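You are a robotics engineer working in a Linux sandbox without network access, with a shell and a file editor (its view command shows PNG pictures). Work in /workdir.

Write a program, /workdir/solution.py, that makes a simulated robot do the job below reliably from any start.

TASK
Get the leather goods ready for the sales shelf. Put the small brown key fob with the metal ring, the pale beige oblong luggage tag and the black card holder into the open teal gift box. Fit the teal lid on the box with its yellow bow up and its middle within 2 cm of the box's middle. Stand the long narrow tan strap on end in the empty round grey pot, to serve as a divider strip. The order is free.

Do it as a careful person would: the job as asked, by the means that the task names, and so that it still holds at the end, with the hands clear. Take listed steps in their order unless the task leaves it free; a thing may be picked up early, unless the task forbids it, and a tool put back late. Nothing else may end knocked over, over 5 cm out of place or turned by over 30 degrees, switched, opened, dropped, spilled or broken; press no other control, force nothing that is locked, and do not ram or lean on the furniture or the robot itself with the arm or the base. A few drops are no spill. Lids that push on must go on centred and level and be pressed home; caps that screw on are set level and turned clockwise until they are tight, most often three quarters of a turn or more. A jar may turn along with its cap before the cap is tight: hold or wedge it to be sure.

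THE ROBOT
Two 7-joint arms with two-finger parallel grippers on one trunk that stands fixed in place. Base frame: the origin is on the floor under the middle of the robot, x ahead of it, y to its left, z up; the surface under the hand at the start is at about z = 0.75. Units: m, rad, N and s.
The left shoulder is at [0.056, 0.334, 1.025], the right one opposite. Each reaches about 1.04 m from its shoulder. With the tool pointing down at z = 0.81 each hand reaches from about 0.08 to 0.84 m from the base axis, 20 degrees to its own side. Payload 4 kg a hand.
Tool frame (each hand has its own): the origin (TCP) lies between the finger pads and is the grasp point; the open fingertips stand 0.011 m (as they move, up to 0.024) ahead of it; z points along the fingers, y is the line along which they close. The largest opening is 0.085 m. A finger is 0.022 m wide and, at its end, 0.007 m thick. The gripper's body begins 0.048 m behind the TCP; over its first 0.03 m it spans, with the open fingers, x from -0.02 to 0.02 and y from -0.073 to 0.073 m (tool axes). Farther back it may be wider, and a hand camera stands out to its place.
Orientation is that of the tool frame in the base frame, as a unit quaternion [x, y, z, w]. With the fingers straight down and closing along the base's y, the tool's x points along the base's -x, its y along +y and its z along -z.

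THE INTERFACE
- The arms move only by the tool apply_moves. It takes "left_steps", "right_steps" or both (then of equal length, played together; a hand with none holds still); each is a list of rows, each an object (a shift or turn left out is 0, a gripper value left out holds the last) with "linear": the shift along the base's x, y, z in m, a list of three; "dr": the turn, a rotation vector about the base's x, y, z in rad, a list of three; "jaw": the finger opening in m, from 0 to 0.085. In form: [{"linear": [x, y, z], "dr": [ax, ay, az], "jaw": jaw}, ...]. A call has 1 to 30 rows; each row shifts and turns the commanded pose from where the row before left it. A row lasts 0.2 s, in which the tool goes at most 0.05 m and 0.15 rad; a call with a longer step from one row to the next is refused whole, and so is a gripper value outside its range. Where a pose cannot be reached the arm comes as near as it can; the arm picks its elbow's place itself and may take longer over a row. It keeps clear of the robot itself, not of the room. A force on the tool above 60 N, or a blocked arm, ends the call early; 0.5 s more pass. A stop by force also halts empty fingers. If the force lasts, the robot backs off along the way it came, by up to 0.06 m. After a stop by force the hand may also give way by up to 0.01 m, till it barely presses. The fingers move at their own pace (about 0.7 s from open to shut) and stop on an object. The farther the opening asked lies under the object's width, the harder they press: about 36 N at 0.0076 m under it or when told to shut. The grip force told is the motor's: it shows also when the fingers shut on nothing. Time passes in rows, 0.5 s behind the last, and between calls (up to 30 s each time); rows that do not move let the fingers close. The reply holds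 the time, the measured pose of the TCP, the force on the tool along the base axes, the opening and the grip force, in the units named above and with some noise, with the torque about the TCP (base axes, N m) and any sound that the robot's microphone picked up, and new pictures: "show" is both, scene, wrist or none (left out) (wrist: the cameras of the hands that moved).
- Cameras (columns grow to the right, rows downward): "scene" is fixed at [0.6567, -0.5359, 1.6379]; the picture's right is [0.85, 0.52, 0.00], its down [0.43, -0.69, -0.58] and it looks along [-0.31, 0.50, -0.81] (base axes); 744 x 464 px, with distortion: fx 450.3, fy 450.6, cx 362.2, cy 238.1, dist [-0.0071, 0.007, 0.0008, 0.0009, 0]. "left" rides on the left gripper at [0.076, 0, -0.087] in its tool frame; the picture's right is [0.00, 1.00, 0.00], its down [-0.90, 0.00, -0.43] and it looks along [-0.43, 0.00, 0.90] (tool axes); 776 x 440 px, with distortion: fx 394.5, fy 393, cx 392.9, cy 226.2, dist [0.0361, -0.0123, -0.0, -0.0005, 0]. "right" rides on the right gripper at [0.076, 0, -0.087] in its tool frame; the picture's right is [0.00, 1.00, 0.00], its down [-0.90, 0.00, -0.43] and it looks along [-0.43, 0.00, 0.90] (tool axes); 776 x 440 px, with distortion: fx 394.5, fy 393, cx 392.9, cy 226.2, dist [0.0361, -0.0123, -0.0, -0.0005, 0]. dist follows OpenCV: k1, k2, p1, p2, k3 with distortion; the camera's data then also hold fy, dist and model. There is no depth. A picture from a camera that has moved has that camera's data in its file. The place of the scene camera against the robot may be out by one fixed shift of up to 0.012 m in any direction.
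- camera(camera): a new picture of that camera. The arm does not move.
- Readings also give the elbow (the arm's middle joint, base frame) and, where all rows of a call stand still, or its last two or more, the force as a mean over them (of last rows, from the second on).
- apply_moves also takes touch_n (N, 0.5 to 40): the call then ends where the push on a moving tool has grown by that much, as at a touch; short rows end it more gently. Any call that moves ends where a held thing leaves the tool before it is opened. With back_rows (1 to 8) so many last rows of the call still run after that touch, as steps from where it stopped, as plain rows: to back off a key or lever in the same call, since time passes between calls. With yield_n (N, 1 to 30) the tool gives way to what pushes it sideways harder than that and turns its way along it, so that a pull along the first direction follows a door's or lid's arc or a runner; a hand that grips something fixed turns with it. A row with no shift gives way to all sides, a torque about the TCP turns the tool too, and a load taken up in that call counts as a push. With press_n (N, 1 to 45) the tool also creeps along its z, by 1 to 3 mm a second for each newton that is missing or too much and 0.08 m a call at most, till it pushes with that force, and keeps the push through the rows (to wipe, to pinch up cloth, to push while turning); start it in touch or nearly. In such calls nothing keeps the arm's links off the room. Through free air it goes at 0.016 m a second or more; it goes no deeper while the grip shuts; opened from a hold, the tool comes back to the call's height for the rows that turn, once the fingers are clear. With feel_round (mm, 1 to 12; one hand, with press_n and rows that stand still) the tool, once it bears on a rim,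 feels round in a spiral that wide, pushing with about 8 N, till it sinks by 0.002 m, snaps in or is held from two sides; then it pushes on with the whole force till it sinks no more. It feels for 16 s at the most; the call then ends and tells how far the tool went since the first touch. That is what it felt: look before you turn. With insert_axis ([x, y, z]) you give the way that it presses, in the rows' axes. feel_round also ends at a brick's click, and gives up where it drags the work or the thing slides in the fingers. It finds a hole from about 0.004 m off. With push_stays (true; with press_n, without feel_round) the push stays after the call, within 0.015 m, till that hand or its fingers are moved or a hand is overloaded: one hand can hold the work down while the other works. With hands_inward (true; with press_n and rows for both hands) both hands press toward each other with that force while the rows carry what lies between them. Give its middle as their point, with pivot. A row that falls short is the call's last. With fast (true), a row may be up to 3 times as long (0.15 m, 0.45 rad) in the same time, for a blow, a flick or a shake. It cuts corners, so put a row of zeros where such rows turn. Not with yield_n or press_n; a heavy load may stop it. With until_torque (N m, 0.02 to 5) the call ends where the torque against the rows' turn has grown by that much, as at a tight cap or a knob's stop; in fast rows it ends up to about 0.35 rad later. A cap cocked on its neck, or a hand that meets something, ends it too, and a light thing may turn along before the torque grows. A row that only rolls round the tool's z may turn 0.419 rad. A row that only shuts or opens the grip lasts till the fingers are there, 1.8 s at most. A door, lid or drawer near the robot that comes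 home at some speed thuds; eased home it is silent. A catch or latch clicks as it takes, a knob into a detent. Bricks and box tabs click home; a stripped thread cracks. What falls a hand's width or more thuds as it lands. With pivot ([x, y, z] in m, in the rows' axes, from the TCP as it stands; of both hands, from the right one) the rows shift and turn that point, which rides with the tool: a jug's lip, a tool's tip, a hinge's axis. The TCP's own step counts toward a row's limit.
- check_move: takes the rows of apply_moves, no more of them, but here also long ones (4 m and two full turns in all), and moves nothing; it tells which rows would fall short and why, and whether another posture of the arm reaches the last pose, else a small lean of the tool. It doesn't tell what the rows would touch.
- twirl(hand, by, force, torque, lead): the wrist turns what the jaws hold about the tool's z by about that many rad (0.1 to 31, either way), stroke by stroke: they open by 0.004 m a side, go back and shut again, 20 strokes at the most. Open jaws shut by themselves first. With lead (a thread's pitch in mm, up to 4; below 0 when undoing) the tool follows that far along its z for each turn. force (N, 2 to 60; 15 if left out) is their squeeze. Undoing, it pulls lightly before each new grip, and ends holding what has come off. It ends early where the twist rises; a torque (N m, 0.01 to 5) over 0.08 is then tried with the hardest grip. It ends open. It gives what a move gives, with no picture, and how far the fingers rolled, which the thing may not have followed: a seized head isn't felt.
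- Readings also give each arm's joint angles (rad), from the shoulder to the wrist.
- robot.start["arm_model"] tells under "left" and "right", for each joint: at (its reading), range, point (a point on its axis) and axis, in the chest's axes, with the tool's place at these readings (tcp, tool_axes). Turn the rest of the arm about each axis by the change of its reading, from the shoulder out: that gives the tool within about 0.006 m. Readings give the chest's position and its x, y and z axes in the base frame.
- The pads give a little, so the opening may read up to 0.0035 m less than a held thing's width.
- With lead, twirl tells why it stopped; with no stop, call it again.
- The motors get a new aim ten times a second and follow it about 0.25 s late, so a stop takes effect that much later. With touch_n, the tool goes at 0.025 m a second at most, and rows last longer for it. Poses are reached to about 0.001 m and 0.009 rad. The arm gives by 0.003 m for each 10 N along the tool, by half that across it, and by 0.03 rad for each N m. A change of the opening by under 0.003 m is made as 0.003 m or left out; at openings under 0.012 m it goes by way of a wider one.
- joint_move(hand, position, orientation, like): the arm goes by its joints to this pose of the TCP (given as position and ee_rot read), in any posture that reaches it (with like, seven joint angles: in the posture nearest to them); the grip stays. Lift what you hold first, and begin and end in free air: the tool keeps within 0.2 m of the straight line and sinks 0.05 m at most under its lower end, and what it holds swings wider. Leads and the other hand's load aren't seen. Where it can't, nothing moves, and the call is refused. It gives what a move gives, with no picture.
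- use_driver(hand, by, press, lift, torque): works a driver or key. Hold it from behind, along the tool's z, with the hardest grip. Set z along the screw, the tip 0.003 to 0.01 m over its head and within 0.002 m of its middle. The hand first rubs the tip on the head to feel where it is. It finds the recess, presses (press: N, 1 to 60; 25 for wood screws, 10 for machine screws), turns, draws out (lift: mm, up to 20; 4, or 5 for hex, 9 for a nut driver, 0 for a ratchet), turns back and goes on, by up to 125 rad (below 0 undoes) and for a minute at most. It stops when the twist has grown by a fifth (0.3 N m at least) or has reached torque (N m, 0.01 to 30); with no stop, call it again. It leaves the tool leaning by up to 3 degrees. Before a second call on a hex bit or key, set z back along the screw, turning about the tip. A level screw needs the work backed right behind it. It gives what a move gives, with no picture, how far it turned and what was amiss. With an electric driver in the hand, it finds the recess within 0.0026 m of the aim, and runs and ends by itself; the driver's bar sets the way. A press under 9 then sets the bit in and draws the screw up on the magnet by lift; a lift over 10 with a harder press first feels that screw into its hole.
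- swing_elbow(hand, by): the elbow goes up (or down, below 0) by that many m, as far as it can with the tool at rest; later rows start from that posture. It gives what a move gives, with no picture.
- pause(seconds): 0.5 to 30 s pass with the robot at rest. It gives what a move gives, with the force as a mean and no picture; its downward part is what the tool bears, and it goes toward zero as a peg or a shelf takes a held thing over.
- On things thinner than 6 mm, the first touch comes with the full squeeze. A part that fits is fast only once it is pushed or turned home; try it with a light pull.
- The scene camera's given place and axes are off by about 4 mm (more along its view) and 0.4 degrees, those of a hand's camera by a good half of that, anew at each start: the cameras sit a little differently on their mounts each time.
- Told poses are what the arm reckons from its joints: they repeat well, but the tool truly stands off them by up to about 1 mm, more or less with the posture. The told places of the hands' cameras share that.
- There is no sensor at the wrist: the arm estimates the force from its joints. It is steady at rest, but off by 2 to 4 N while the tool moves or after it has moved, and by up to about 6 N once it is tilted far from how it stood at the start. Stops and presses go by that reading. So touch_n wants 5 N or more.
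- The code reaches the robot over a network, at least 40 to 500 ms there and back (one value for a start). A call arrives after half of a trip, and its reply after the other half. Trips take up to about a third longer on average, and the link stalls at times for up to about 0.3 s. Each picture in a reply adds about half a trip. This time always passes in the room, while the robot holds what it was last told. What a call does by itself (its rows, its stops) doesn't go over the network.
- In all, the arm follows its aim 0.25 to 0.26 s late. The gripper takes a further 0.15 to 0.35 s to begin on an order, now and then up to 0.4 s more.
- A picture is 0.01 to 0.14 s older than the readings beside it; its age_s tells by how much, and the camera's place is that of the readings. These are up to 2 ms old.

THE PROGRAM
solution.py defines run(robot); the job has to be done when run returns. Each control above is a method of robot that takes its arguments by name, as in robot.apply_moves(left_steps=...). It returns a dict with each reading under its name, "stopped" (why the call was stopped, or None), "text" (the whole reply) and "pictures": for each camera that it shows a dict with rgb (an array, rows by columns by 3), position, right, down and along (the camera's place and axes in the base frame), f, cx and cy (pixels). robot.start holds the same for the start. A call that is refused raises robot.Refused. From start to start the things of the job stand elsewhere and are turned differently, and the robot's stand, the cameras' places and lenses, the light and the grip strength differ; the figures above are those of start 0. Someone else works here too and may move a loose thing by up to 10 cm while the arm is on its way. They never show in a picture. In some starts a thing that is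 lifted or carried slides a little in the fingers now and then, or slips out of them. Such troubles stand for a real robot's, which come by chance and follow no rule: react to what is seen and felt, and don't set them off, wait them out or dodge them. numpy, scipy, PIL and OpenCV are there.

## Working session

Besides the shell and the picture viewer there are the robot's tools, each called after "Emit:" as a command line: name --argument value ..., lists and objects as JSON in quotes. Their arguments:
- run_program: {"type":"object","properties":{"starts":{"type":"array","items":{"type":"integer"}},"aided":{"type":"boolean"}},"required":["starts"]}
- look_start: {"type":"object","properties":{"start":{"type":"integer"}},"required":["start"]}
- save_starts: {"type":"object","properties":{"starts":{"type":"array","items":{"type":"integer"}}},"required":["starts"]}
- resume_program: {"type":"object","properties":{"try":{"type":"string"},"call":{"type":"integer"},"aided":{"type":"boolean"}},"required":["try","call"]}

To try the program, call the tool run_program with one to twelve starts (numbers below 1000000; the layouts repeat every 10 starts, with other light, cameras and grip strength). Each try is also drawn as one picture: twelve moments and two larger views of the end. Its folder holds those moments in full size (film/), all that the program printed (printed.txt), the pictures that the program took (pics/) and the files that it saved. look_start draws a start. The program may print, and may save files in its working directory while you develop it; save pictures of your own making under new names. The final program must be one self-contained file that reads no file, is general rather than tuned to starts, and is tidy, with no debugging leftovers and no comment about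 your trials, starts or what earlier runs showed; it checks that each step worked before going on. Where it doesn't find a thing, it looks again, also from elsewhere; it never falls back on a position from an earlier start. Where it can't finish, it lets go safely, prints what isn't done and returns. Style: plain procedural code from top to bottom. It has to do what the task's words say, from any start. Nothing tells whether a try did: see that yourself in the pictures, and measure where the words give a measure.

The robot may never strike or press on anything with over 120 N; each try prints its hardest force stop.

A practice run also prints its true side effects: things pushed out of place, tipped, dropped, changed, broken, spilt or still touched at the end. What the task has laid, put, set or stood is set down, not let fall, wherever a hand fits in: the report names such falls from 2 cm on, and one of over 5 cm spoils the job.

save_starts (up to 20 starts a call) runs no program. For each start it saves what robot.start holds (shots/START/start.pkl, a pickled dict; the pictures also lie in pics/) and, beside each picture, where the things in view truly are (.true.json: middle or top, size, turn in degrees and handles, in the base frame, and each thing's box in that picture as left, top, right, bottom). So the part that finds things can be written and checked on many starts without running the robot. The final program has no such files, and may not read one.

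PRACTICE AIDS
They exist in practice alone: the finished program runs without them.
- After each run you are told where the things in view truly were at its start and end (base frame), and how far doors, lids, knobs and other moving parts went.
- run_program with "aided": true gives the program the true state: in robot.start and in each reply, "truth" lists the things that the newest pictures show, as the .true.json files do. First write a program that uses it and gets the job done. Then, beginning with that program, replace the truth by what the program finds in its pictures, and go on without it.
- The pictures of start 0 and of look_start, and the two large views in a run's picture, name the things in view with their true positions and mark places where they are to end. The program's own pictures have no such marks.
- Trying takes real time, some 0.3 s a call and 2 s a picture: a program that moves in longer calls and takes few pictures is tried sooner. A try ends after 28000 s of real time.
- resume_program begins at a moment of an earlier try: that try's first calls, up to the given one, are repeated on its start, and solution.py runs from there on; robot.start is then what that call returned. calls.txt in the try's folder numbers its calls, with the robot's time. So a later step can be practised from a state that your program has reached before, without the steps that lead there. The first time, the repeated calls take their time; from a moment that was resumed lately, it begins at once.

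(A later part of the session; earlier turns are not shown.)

Emit:
run_program --starts '[500,501,502,503,504,505,506,507,508,509]'

```text
start 500: the program ran to its end; ended at 435 s after 254 calls; force stops 0; side effects: none; picture: runs/032_start500/film.png
truly, at the start (base frame, m): leather key fob middle [0.583, 0.253, 0.753], turned -170.0 degrees; gift box top [0.482, 0.11, 0.754], turned -161.0 degrees; leather luggage tag middle [0.448, -0.125, 0.751], turned 32.0 degrees; plain card holder middle [0.461, 0.365, 0.753], turned 125.0 degrees; box lid middle [0.645, -0.113, 0.776], turned -92.0 degrees; gift box middle [0.482, 0.11, 0.798], turned -161.0 degrees; leather strap middle [0.505, -0.003, 0.751], turned 85.0 degrees; brush pot top [0.492, -0.356, 0.754], turned -87.0 degrees; brush pot middle [0.492, -0.356, 0.792], turned -87.0 degrees; brown whisker middle [0.688, 0.205, 0.756], turned -62.0 degrees; brown whisker middle [0.694, 0.155, 0.756], turned 74.0 degrees; brown nose middle [0.701, 0.181, 0.755], turned 96.0 degrees; brown cat holder middle [0.693, 0.18, 0.753], turned 96.0 degrees; rivet press ram middle [0.79, 0.3, 0.895], slid to -0.0 (shut 0.0, open 0.026); crooked brown whisker middle [0.709, 0.209, 0.756], turned 144.0 degrees; brown whisker middle [0.713, 0.157, 0.756], turned -62.0 degrees
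truly, at the end (base frame, m): leather key fob middle [0.487, 0.121, 0.765], turned -115.0 degrees; gift box top [0.482, 0.11, 0.754], turned -161.0 degrees; leather luggage tag middle [0.481, 0.11, 0.761], turned 65.0 degrees; plain card holder middle [0.48, 0.105, 0.757], turned 156.0 degrees; box lid middle [0.482, 0.111, 0.847], turned -70.0 degrees; gift box middle [0.482, 0.11, 0.798], turned -161.0 degrees; leather strap middle [0.501, -0.337, 0.819], turned 157.0 degrees; brush pot top [0.492, -0.356, 0.754], turned -87.0 degrees; brush pot middle [0.492, -0.356, 0.792], turned -87.0 degrees
truly, parts that move: rivet press ram slides from 0 (shut) to 26 (open) mm: -0 at the start, -0 to -0 on the way, -0 at the end; rivet press lever turns from 0 (shut) to 55 (open) degrees: -0 at the start, -0 to -0 on the way, -0 at the end
The goods are in the closed box and the strap stands in the pot.

start 501: the program ran to its end; ended at 319 s after 189 calls; force stops 0; side effects: none; picture: runs/032_start501/film.png
truly, at the start (base frame, m): leather key fob middle [0.391, 0.277, 0.753], turned 133.0 degrees; gift box top [0.52, 0.077, 0.754], turned 3.0 degrees; leather luggage tag middle [0.503, -0.256, 0.751], turned -151.0 degrees; plain card holder middle [0.352, 0.38, 0.753], turned 3.0 degrees; box lid middle [0.548, -0.129, 0.776], turned -10.0 degrees; gift box middle [0.52, 0.077, 0.798], turned 3.0 degrees; leather strap middle [0.381, -0.004, 0.751], turned -54.0 degrees; brush pot top [0.442, -0.331, 0.754], turned -12.0 degrees; rivet press lever middle [0.778, 0.334, 1.039], turned to -0.0 degrees (shut 0.0, open 55.0); rivet press ram middle [0.74, 0.3, 0.895], slid to -0.0 (shut 0.0, open 0.026); brown whisker middle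 [0.638, 0.204, 0.756], turned -62.0 degrees; brush pot middle [0.442, -0.331, 0.792], turned -12.0 degrees; brown whisker middle [0.644, 0.155, 0.756], turned 74.0 degrees; brown nose middle [0.651, 0.181, 0.755], turned 96.0 degrees; brown cat holder middle [0.644, 0.18, 0.753], turned 96.0 degrees; crooked brown whisker middle [0.659, 0.209, 0.756], turned 144.0 degrees
truly, at the end (base frame, m): leather key fob middle [0.529, 0.07, 0.766], turned 138.0 degrees; gift box top [0.521, 0.078, 0.754], turned 3.0 degrees; leather luggage tag middle [0.521, 0.078, 0.761], turned -132.0 degrees; plain card holder middle [0.524, 0.082, 0.757], turned -41.0 degrees; box lid middle [0.521, 0.077, 0.847], turned -87.0 degrees; gift box middle [0.521, 0.078, 0.798], turned 3.0 degrees; leather strap middle [0.432, -0.315, 0.818], turned -148.0 degrees; brush pot top [0.442, -0.331, 0.754], turned -12.0 degrees; brush pot middle [0.442, -0.331, 0.792], turned -12.0 degrees; rivet press lever middle [0.778, 0.334, 1.039], turned to -0.0 degrees (shut 0.0, open 55.0); rivet press ram middle [0.74, 0.3, 0.895], slid to -0.0 (shut 0.0, open 0.026); nylon mallet middle [0.693, 0.413, 0.77], turned -1.0 degrees
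truly, parts that move: rivet press lever turns from 0 (shut) to 55 (open) degrees: -0 at the start, -0 to -0 on the way, -0 at the end; rivet press ram slides from 0 (shut) to 26 (open) mm: -0 at the start, -0 to -0 on the way, -0 at the end; hot stamp lever turns from 0 (shut) to 55 (open) degrees: -0 at the start, -0 to -0 on the way, -0 at the end; hot stamp ram slides from 0 (shut) to 26 (open) mm: -0 at the start, -0 to -0 on the way, -0 at the end; hot stamp switch turns from -12 (shut) to 12 (open) degrees: -12 at the start, -12 to -12 on the way, -12 at the end
The goods are in the closed box and the strap stands in the pot.

start 502: the program ran to its end; ended at 330 s after 170 calls; force stops 0; side effects: none; picture: runs/032_start502/film.png
truly, at the start (base frame, m): leather key fob middle [0.387, 0.355, 0.753], turned 179.0 degrees; gift box top [0.59, 0.1, 0.754], turned 90.0 degrees; leather luggage tag middle [0.434, -0.137, 0.751], turned -45.0 degrees; plain card holder middle [0.523, 0.244, 0.753], turned -88.0 degrees; box lid middle [0.612, -0.141, 0.776], turned 179.0 degrees; gift box middle [0.59, 0.1, 0.798], turned 90.0 degrees; leather strap middle [0.402, 0.027, 0.751], turned -10.0 degrees; brush pot top [0.457, -0.386, 0.754], turned -147.0 degrees; brush pot middle [0.457, -0.386, 0.792], turned -147.0 degrees; leather patch middle [0.787, -0.104, 0.756], turned 105.0 degrees; leather patch middle [0.787, -0.105, 0.754], turned 106.0 degrees; rivet press lever middle [0.828, 0.334, 1.039], turned to -0.0 degrees (shut 0.0, open 55.0); leather patch middle [0.787, -0.105, 0.752], turned 107.0 degrees; leather patch middle [0.788, -0.101, 0.753], turned 104.0 degrees
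truly, at the end (base frame, m): leather key fob middle [0.6, 0.091, 0.766], turned 135.0 degrees; gift box top [0.592, 0.099, 0.754], turned 90.0 degrees; leather luggage tag middle [0.592, 0.098, 0.761], turned -45.0 degrees; plain card holder middle [0.594, 0.095, 0.757], turned -135.0 degrees; box lid middle [0.592, 0.098, 0.847], turned -180.0 degrees; gift box middle [0.592, 0.099, 0.798], turned 90.0 degrees; leather strap middle [0.456, -0.368, 0.817], turned 3.0 degrees; brush pot top [0.457, -0.386, 0.754], turned -148.0 degrees; brush pot middle [0.457, -0.386, 0.792], turned -148.0 degrees
truly, parts that move: rivet press lever turns from 0 (shut) to 55 (open) degrees: -0 at the start, -0 to -0 on the way, -0 at the end; rivet press ram slides from 0 (shut) to 26 (open) mm: -0 at the start, -0 to -0 on the way, -0 at the end
The goods are in the closed box and the strap stands in the pot.

start 503: the program ran to its end; ended at 297 s after 184 calls; force stops 0; side effects: none; picture: runs/032_start503/film.png
truly, at the start (base frame, m): leather key fob middle [0.365, 0.418, 0.753], turned 142.0 degrees; gift box top [0.54, 0.15, 0.754], turned 90.0 degrees; leather luggage tag middle [0.372, -0.369, 0.751], turned -63.0 degrees; plain card holder middle [0.413, 0.268, 0.753], turned 84.0 degrees; box lid middle [0.452, -0.074, 0.776], turned 14.0 degrees; gift box middle [0.54, 0.15, 0.798], turned 90.0 degrees; leather strap middle [0.348, -0.026, 0.751], turned 158.0 degrees; brush pot top [0.7, -0.2, 0.754], turned 50.0 degrees; rivet press lever middle [0.778, 0.384, 1.039], turned to -0.0 degrees (shut 0.0, open 55.0); rivet press ram middle [0.74, 0.35, 0.895], slid to -0.0 (shut 0.0, open 0.026); brown whisker middle [0.638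, 0.254, 0.756], turned -62.0 degrees; brown nose middle [0.651, 0.231, 0.755], turned 96.0 degrees; brown whisker middle [0.644, 0.205, 0.756], turned 74.0 degrees; crooked brown whisker middle [0.659, 0.259, 0.756], turned 144.0 degrees; brown cat holder middle [0.644, 0.23, 0.753], turned 96.0 degrees; brown whisker middle [0.663, 0.207, 0.756], turned -62.0 degrees
truly, at the end (base frame, m): box lid middle [0.541, 0.15, 0.847], turned 90.0 degrees; gift box middle [0.541, 0.15, 0.798], turned 90.0 degrees; leather strap middle [0.703, -0.181, 0.818], turned 173.0 degrees; brush pot top [0.7, -0.2, 0.754], turned 50.0 degrees; rivet press lever middle [0.778, 0.384, 1.039], turned to -0.0 degrees (shut 0.0, open 55.0); rivet press ram middle [0.74, 0.35, 0.895], slid to -0.0 (shut 0.0, open 0.026)
truly, parts that move: rivet press lever turns from 0 (shut) to 55 (open) degrees: -0 at the start, -0 to -0 on the way, -0 at the end; rivet press ram slides from 0 (shut) to 26 (open) mm: -0 at the start, -0 to -0 on the way, -0 at the end
The goods are in the closed box and the strap stands in the pot.

start 504: the program ran to its end; ended at 5284 s after 2656 calls; force stops 1, the hardest at 60 N; side effects: none; picture: runs/032_start504/film.png
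truly, at the start (base frame, m): leather key fob middle [0.429, 0.302, 0.753], turned -93.0 degrees; gift box top [0.402, -0.028, 0.754], turned 12.0 degrees; leather luggage tag middle [0.522, -0.145, 0.751], turned -140.0 degrees; plain card holder middle [0.351, 0.177, 0.753], turned -163.0 degrees; box lid middle [0.507, -0.305, 0.776], turned 4.0 degrees; gift box middle [0.402, -0.028, 0.798], turned 12.0 degrees; leather strap middle [0.31, -0.159, 0.751], turned 75.0 degrees; brush pot top [0.377, -0.283, 0.754], turned 0.0 degrees; rivet press lever middle [0.728, 0.284, 1.039], turned to -0.0 degrees (shut 0.0, open 55.0); brush pot middle [0.377, -0.283, 0.792], turned 0.0 degrees; rivet press ram middle [0.69, 0.25, 0.895], slid to -0.0 (shut 0.0, open 0.026); brown whisker middle [0.594, 0.105, 0.756], turned 74.0 degrees; brown whisker middle [0.588, 0.155, 0.756], turned -62.0 degrees; brown nose middle [0.601, 0.131, 0.755], turned 96.0 degrees; brown cat holder middle [0.593, 0.13, 0.753], turned 96.0 degrees; brown whisker middle [0.613, 0.107, 0.756], turned -62.0 degrees
truly, at the end (base frame, m): leather key fob middle [0.444, 0.298, 0.753], turned -86.0 degrees; gift box top [0.401, -0.023, 0.754], turned 12.0 degrees; leather luggage tag middle [0.401, -0.023, 0.755], turned -123.0 degrees; plain card holder middle [0.445, 0.163, 0.753], turned -166.0 degrees; box lid middle [0.4, -0.023, 0.847], turned 12.0 degrees; gift box middle [0.401, -0.023, 0.798], turned 12.0 degrees; leather strap middle [0.372, -0.265, 0.818], turned -161.0 degrees; brush pot top [0.377, -0.283, 0.754], turned 0.0 degrees; brush pot middle [0.377, -0.283, 0.792], turned 0.0 degrees; rivet press lever middle [0.728, 0.284, 1.039], turned to -0.0 degrees (shut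 0.0, open 55.0); hot stamp lever middle [0.719, 0.526, 1.05], turned to -0.0 degrees (shut 0.0, open 55.0); rivet press ram middle [0.69, 0.25, 0.895], slid to -0.0 (shut 0.0, open 0.026); hot stamp press middle [0.672, 0.485, 0.862], turned 90.0 degrees; nylon mallet middle [0.643, 0.364, 0.77], turned -1.0 degrees; hot stamp ram middle [0.7, 0.485, 0.872], slid to -0.0 (shut 0.0, open 0.026)
truly, parts that move: rivet press lever turns from 0 (shut) to 55 (open) degrees: -0 at the start, -0 to -0 on the way, -0 at the end; rivet press ram slides from 0 (shut) to 26 (open) mm: -0 at the start, -0 to -0 on the way, -0 at the end; hot stamp lever turns from 0 (shut) to 55 (open) degrees: -0 at the start, -0 to -0 on the way, -0 at the end; hot stamp ram slides from 0 (shut) to 26 (open) mm: -0 at the start, -0 to -0 on the way, -0 at the end
Not in place: card holder, key fob

start 505: the program ran to its end; ended at 303 s after 186 calls; force stops 0; side effects: none; picture: runs/032_start505/film.png
truly, at the start (base frame, m): leather key fob middle [0.528, 0.438, 0.753], turned -65.0 degrees; gift box top [0.54, 0.1, 0.754], turned 90.0 degrees; leather luggage tag middle [0.452, -0.377, 0.751], turned -155.0 degrees; plain card holder middle [0.431, 0.335, 0.753], turned -86.0 degrees; box lid middle [0.433, -0.219, 0.776], turned -154.0 degrees; gift box middle [0.54, 0.1, 0.798], turned 90.0 degrees; leather strap middle [0.408, 0.155, 0.751], turned 20.0 degrees; rivet press lever middle [0.778, 0.334, 1.039], turned to -0.0 degrees (shut 0.0, open 55.0); brush pot middle [0.537, -0.367, 0.792], turned -84.0 degrees; rivet press ram middle [0.74, 0.3, 0.895], slid to -0.0 (shut 0.0, open 0.026)
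truly, at the end (base frame, m): leather key fob middle [0.531, 0.109, 0.766], turned -45.0 degrees; gift box top [0.54, 0.101, 0.754], turned 90.0 degrees; leather luggage tag middle [0.541, 0.102, 0.761], turned -134.0 degrees; plain card holder middle [0.544, 0.106, 0.757], turned -44.0 degrees; box lid middle [0.54, 0.101, 0.847], turned -180.0 degrees; gift box middle [0.54, 0.101, 0.798], turned 90.0 degrees; leather strap middle [0.54, -0.35, 0.817], turned -7.0 degrees; brush pot middle [0.537, -0.367, 0.792], turned -84.0 degrees; rivet press lever middle [0.778, 0.334, 1.039], turned to -0.0 degrees (shut 0.0, open 55.0); rivet press ram middle [0.74, 0.3, 0.895], slid to -0.0 (shut 0.0, open 0.026); nylon mallet middle [0.693, 0.414, 0.77], turned -1.0 degrees
truly, parts that move: rivet press lever turns from 0 (shut) to 55 (open) degrees: -0 at the start, -0 to -0 on the way, -0 at the end; rivet press ram slides from 0 (shut) to 26 (open) mm: -0 at the start, -0 to -0 on the way, -0 at the end; hot stamp lever turns from 0 (shut) to 55 (open) degrees: -0 at the start, -0 to -0 on the way, -0 at the end; hot stamp ram slides from 0 (shut) to 26 (open) mm: -0 at the start, -0 to -0 on the way, -0 at the end
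The goods are in the closed box and the strap stands in the pot.

start 506: the program ran to its end; ended at 507 s after 278 calls; force stops 0; side effects: none; picture: runs/032_start506/film.png
truly, at the start (base frame, m): leather key fob middle [0.46, 0.438, 0.753], turned 176.0 degrees; gift box top [0.54, 0.1, 0.754], turned 90.0 degrees; leather luggage tag middle [0.424, -0.359, 0.751], turned -116.0 degrees; plain card holder middle [0.369, 0.162, 0.753], turned 52.0 degrees; box lid middle [0.53, -0.124, 0.776], turned -174.0 degrees; gift box middle [0.54, 0.1, 0.798], turned 90.0 degrees; leather strap middle [0.368, -0.12, 0.751], turned -81.0 degrees; brush pot top [0.73, -0.232, 0.754], turned -107.0 degrees; rivet press lever middle [0.778, 0.334, 1.039], turned to -0.0 degrees (shut 0.0, open 55.0); rivet press ram middle [0.74, 0.3, 0.895], slid to -0.0 (shut 0.0, open 0.026); brown whisker middle [0.638, 0.204, 0.756], turned -62.0 degrees; crooked brown whisker middle [0.659, 0.209, 0.756], turned 144.0 degrees; brown nose middle [0.651, 0.181, 0.755], turned 96.0 degrees; brown cat holder middle [0.644, 0.18, 0.753], turned 96.0 degrees; brown whisker middle [0.644, 0.155, 0.756], turned 74.0 degrees; brown whisker middle [0.663, 0.157, 0.756], turned -62.0 degrees
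truly, at the end (base frame, m): leather key fob middle [0.548, 0.093, 0.765], turned 135.0 degrees; gift box top [0.54, 0.1, 0.754], turned 90.0 degrees; leather luggage tag middle [0.54, 0.102, 0.761], turned -135.0 degrees; plain card holder middle [0.537, 0.105, 0.757], turned 44.0 degrees; box lid middle [0.54, 0.101, 0.847], turned 180.0 degrees; gift box middle [0.54, 0.1, 0.798], turned 90.0 degrees; leather strap middle [0.727, -0.227, 0.81], turned -143.0 degrees; brush pot top [0.731, -0.234, 0.754], turned -106.0 degrees; rivet press lever middle [0.778, 0.334, 1.039], turned to -0.0 degrees (shut 0.0, open 55.0); rivet press ram middle [0.74, 0.3, 0.895], slid to -0.0 (shut 0.0, open 0.026); nylon mallet middle [0.693, 0.413, 0.77], turned -1.0 degrees
truly, parts that move: rivet press lever turns from 0 (shut) to 55 (open) degrees: -0 at the start, -0 to -0 on the way, -0 at the end; rivet press ram slides from 0 (shut) to 26 (open) mm: -0 at the start, -0 to -0 on the way, -0 at the end; hot stamp lever turns from 0 (shut) to 55 (open) degrees: -0 at the start, -0 to -0 on the way, -0 at the end; hot stamp ram slides from 0 (shut) to 26 (open) mm: -0 at the start, -0 to -0 on the way, -0 at the end; hot stamp switch turns from -12 (shut) to 12 (open) degrees: -12 at the start, -12 to -12 on the way, -12 at the end
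The goods are in the closed box and the strap stands in the pot.

start 507: the program ran to its end; ended at 282 s after 168 calls; force stops 0; side effects: none; picture: runs/032_start507/film.png
truly, at the start (base frame, m): leather key fob middle [0.581, 0.233, 0.753], turned -30.0 degrees; gift box top [0.59, 0.1, 0.754], turned 90.0 degrees; leather luggage tag middle [0.576, -0.4, 0.751], turned 101.0 degrees; plain card holder middle [0.417, 0.386, 0.753], turned 37.0 degrees; box lid middle [0.685, -0.242, 0.776], turned 175.0 degrees; gift box middle [0.59, 0.1, 0.798], turned 90.0 degrees; leather strap middle [0.435, -0.058, 0.751], turned -11.0 degrees; brush pot top [0.433, -0.318, 0.754], turned -129.0 degrees; brush pot middle [0.433, -0.318, 0.792], turned -129.0 degrees; brown whisker middle [0.694, 0.155, 0.756], turned 74.0 degrees; brown whisker middle [0.688, 0.204, 0.756], turned -62.0 degrees; brown nose middle [0.701, 0.181, 0.755], turned 96.0 degrees; brown cat holder middle [0.694, 0.18, 0.753], turned 96.0 degrees; rivet press ram middle [0.79, 0.3, 0.895], slid to -0.0 (shut 0.0, open 0.026); brown whisker middle [0.713, 0.157, 0.756], turned -62.0 degrees; crooked brown whisker middle [0.709, 0.209, 0.756], turned 144.0 degrees
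truly, at the end (base frame, m): leather key fob middle [0.586, 0.117, 0.766], turned -45.0 degrees; gift box top [0.59, 0.101, 0.754], turned 90.0 degrees; leather luggage tag middle [0.595, 0.102, 0.761], turned 135.0 degrees; plain card holder middle [0.586, 0.105, 0.757], turned 44.0 degrees; box lid middle [0.59, 0.101, 0.847], turned -180.0 degrees; gift box middle [0.59, 0.101, 0.798], turned 90.0 degrees; leather strap middle [0.439, -0.336, 0.818], turned 25.0 degrees; brush pot top [0.433, -0.318, 0.754], turned -129.0 degrees; brush pot middle [0.433, -0.318, 0.792], turned -129.0 degrees
truly, parts that move: rivet press ram slides from 0 (shut) to 26 (open) mm: -0 at the start, -0 to -0 on the way, -0 at the end; rivet press lever turns from 0 (shut) to 55 (open) degrees: -0 at the start, -0 to -0 on the way, -0 at the end
The goods are in the closed box and the strap stands in the pot.

start 508: the program ran to its end; ended at 265 s after 167 calls; force stops 0; side effects: none; picture: runs/032_start508/film.png
truly, at the start (base frame, m): leather key fob middle [0.443, 0.379, 0.753], turned 62.0 degrees; gift box top [0.328, 0.048, 0.754], turned 16.0 degrees; leather luggage tag middle [0.483, -0.307, 0.751], turned 66.0 degrees; plain card holder middle [0.329, 0.264, 0.753], turned 149.0 degrees; box lid middle [0.518, -0.011, 0.776], turned -32.0 degrees; gift box middle [0.328, 0.048, 0.798], turned 16.0 degrees; leather strap middle [0.322, -0.155, 0.751], turned 80.0 degrees; rivet press lever middle [0.728, 0.334, 1.039], turned to -0.0 degrees (shut 0.0, open 55.0); rivet press ram middle [0.69, 0.3, 0.895], slid to -0.0 (shut 0.0, open 0.026); brown whisker middle [0.588, 0.205, 0.756], turned -62.0 degrees; crooked brown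 whisker middle [0.609, 0.209, 0.756], turned 144.0 degrees; brown nose middle [0.601, 0.181, 0.755], turned 96.0 degrees; brown cat holder middle [0.593, 0.18, 0.753], turned 96.0 degrees; brown whisker middle [0.594, 0.155, 0.756], turned 74.0 degrees; brown whisker middle [0.613, 0.157, 0.756], turned -62.0 degrees; nylon mallet middle [0.643, 0.414, 0.77], turned -1.0 degrees
truly, at the end (base frame, m): leather key fob middle [0.322, 0.038, 0.766], turned 61.0 degrees; gift box top [0.328, 0.048, 0.754], turned 16.0 degrees; leather luggage tag middle [0.328, 0.047, 0.761], turned 61.0 degrees; plain card holder middle [0.324, 0.043, 0.757], turned 151.0 degrees; box lid middle [0.328, 0.048, 0.847], turned -74.0 degrees; gift box middle [0.328, 0.048, 0.798], turned 16.0 degrees; leather strap middle [0.609, -0.205, 0.818], turned 137.0 degrees; rivet press lever middle [0.728, 0.334, 1.039], turned to -0.0 degrees (shut 0.0, open 55.0); rivet press ram middle [0.69, 0.3, 0.895], slid to -0.0 (shut 0.0, open 0.026); nylon mallet middle [0.643, 0.414, 0.77], turned -1.0 degrees; brush pot middle [0.596, -0.218, 0.792], turned 146.0 degrees; hot stamp press middle [0.672, 0.535, 0.862], turned 90.0 degrees; hot stamp ram middle [0.7, 0.535, 0.872], slid to -0.0 (shut 0.0, open 0.026); brown whisker middle [0.588, 0.205, 0.756], turned -62.0 degrees
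truly, parts that move: rivet press lever turns from 0 (shut) to 55 (open) degrees: -0 at the start, -0 to -0 on the way, -0 at the end; rivet press ram slides from 0 (shut) to 26 (open) mm: -0 at the start, -0 to -0 on the way, -0 at the end; hot stamp ram slides from 0 (shut) to 26 (open) mm: -0 at the start, -0 to -0 on the way, -0 at the end
The goods are in the closed box and the strap stands in the pot.

start 509: the program ran to its end; ended at 339 s after 192 calls; force stops 0; side effects: none; picture: runs/032_start509/film.png
truly, at the start (base frame, m): leather key fob middle [0.393, 0.31, 0.753], turned -132.0 degrees; gift box top [0.59, 0.15, 0.754], turned 90.0 degrees; leather luggage tag middle [0.392, -0.376, 0.751], turned 38.0 degrees; plain card holder middle [0.41, 0.185, 0.753], turned -54.0 degrees; box lid middle [0.558, -0.055, 0.776], turned -4.0 degrees; gift box middle [0.59, 0.15, 0.798], turned 90.0 degrees; leather strap middle [0.44, 0.071, 0.751], turned 98.0 degrees; brush pot top [0.597, -0.3, 0.754], turned 61.0 degrees; brown whisker middle [0.688, 0.254, 0.756], turned -62.0 degrees
truly, at the end (base frame, m): box lid middle [0.591, 0.15, 0.847], turned 90.0 degrees; gift box middle [0.59, 0.15, 0.798], turned 90.0 degrees; leather strap middle [0.597, -0.281, 0.818], turned 1.0 degrees; brush pot top [0.597, -0.3, 0.754], turned 60.0 degrees; brush pot middle [0.597, -0.3, 0.792], turned 60.0 degrees
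truly, parts that move: rivet press lever turns from 0 (shut) to 55 (open) degrees: -0 at the start, -0 to -0 on the way, -0 at the end; rivet press ram slides from 0 (shut) to 26 (open) mm: -0 at the start, -0 to -0 on the way, -0 at the end
The goods are in the closed box and the strap stands in the pot.
```

View /workdir/runs/032_start504/film.png

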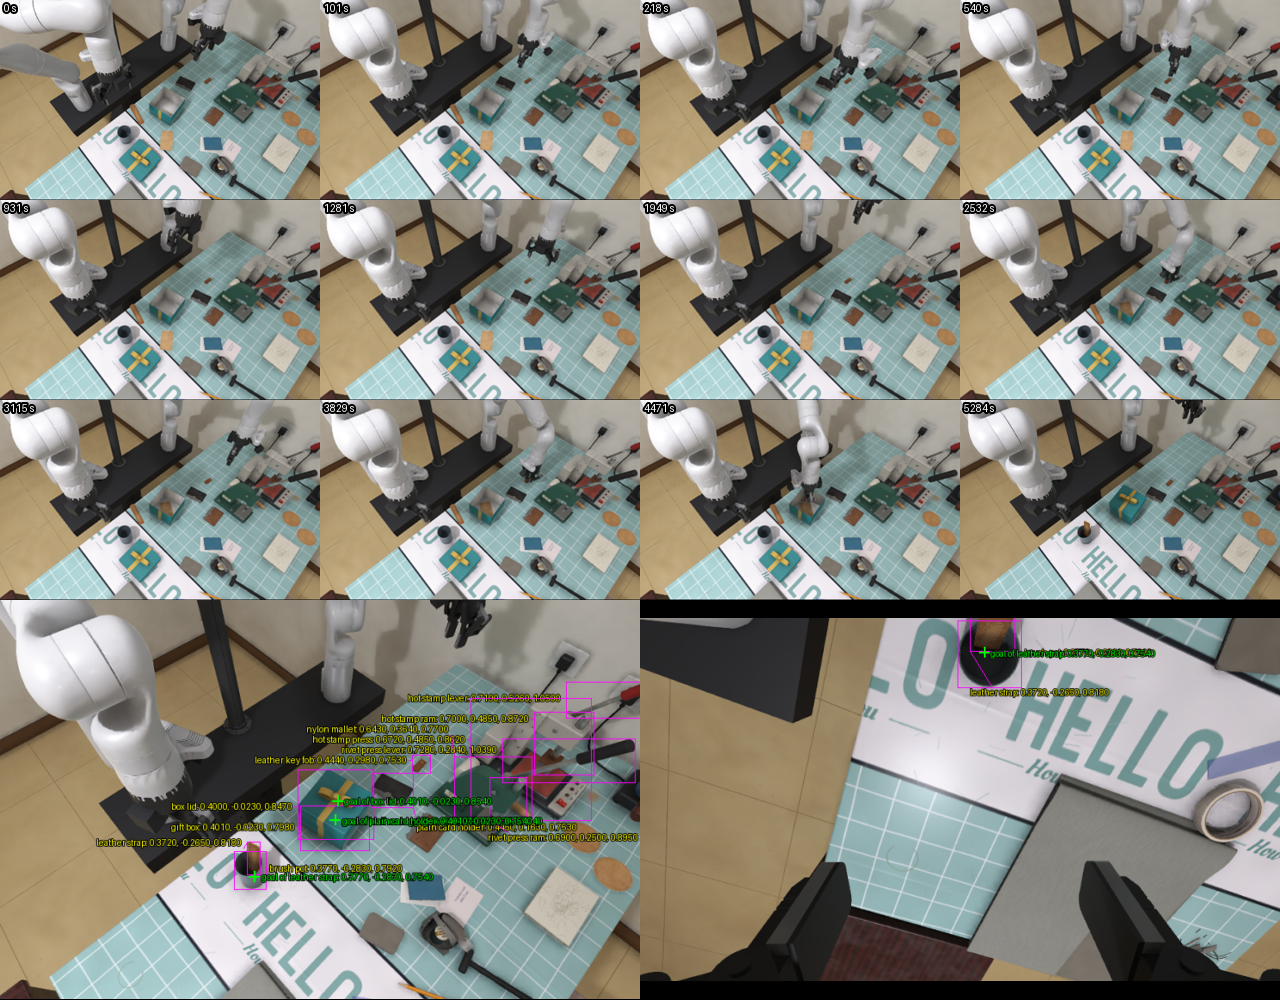

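View /workdir/runs/032_start506/film.png

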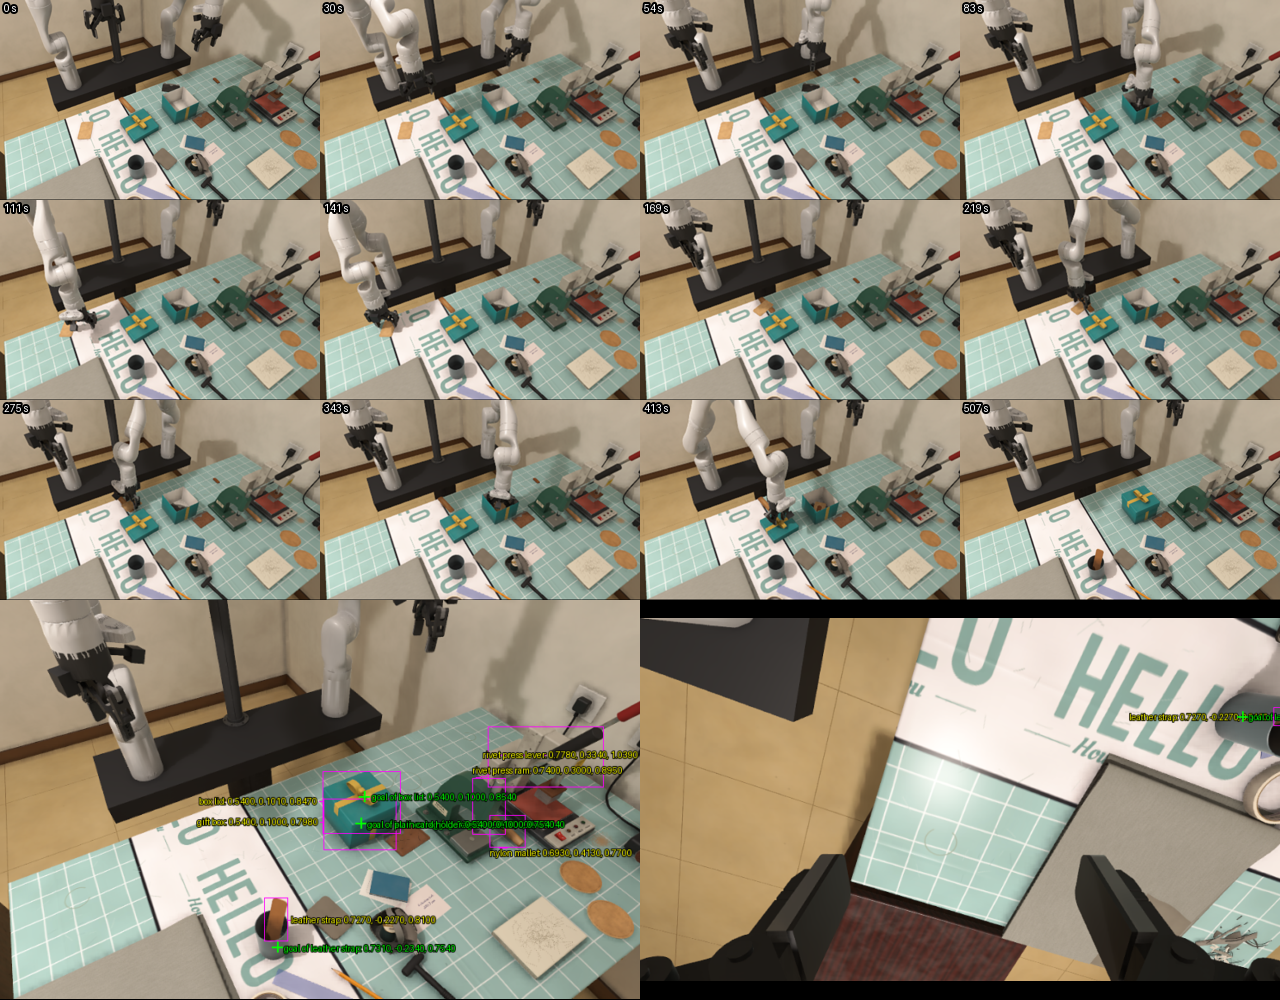

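```bash
cd /workdir && ls runs/032_start504 && ls runs/032_start504/pics | wc -l && cat runs/032_start504/printed.txt | head -50; head -150 runs/032_start504/calls.txt | cut -c1-200
```

```text
calls.txt
film
film.png
pics
printed.txt
solution.py
1198
Not in place: card holder, key fob
1 1.8 s apply_moves
2 3.1 s pause
3 3.4 s camera
4 4.9 s pause
5 5.2 s camera
6 7.7 s apply_moves
7 9.0 s pause
8 9.3 s camera
9 10.7 s pause
10 11.0 s camera
11 16.5 s apply_moves
12 17.8 s pause
13 18.1 s camera
14 19.5 s pause
15 19.8 s camera
16 22.3 s apply_moves
17 23.6 s pause
18 23.9 s camera
19 25.4 s pause
20 25.8 s camera
21 31.3 s apply_moves
22 32.6 s pause
23 32.9 s camera
24 34.3 s pause
25 34.6 s camera
26 37.5 s apply_moves
27 48.4 s joint_move
28 51.1 s apply_moves
29 52.4 s pause
30 52.7 s camera
31 54.6 s apply_moves
32 55.9 s pause
33 56.2 s camera
34 61.9 s apply_moves
35 63.2 s pause
36 63.5 s camera
37 66.9 s apply_moves
38 68.3 s pause
39 68.6 s camera
40 71.8 s apply_moves
41 73.1 s pause
42 73.4 s camera
43 76.0 s apply_moves
44 78.8 s apply_moves
45 80.0 s pause
46 80.3 s camera
47 83.7 s apply_moves
48 84.0 s check_move
49 87.0 s apply_moves
50 88.3 s pause
51 88.5 s camera
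52 90.7 s apply_moves
53 92.0 s pause
54 92.3 s camera
55 95.8 s apply_moves
56 97.1 s pause
57 97.4 s camera
58 101.0 s apply_moves
59 102.3 s pause
60 102.6 s camera
61 106.0 s apply_moves
62 107.3 s pause
63 107.6 s camera
64 114.5 s apply_moves
65 116.9 s apply_moves
66 118.2 s pause
67 118.5 s camera
68 120.5 s apply_moves
69 121.7 s pause
70 122.0 s camera
71 127.6 s apply_moves
72 129.0 s pause
73 129.3 s camera
74 132.6 s apply_moves
75 133.9 s pause
76 134.3 s camera
77 137.5 s apply_moves
78 138.8 s pause
79 139.1 s camera
80 141.6 s apply_moves
81 144.4 s apply_moves
82 145.7 s pause
83 146.0 s camera
84 146.7 s check_move
85 149.5 s apply_moves
86 151.7 s apply_moves
87 158.4 s apply_moves
88 159.4 s apply_moves
89 162.2 s apply_moves
90 163.6 s pause
91 163.9 s camera
92 166.5 s apply_moves
93 168.7 s apply_moves
94 169.0 s check_move
95 173.1 s apply_moves
96 174.4 s pause
97 174.6 s camera
98 180.4 s apply_moves
99 181.7 s pause
100 181.9 s camera
101 185.3 s apply_moves
102 186.7 s pause
103 187.0 s camera
104 191.1 s apply_moves
105 192.4 s pause
106 192.9 s camera
107 196.2 s apply_moves
108 197.6 s pause
109 197.9 s camera
110 204.9 s apply_moves
111 206.9 s apply_moves
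112 208.2 s pause
113 208.6 s camera
114 211.2 s apply_moves
115 212.6 s pause
116 212.9 s camera
117 218.4 s apply_moves
118 219.8 s pause
119 220.1 s camera
120 223.4 s apply_moves
121 224.8 s pause
122 225.1 s camera
123 229.1 s apply_moves
124 230.4 s pause
125 230.7 s camera
126 233.3 s apply_moves
127 236.1 s apply_moves
128 237.4 s pause
129 237.6 s camera
130 238.4 s check_move
131 241.8 s apply_moves
132 245.7 s apply_moves
133 252.6 s apply_moves
134 253.6 s apply_moves
135 256.4 s apply_moves
136 257.7 s pause
137 258.0 s camera
138 260.7 s apply_moves
139 264.7 s apply_moves
140 266.9 s apply_moves
141 268.2 s pause
142 268.6 s camera
143 270.1 s apply_moves
144 271.5 s pause
145 271.8 s camera
146 275.3 s apply_moves
147 276.6 s pause
148 276.9 s camera
149 280.4 s apply_moves
150 281.7 s pause
```

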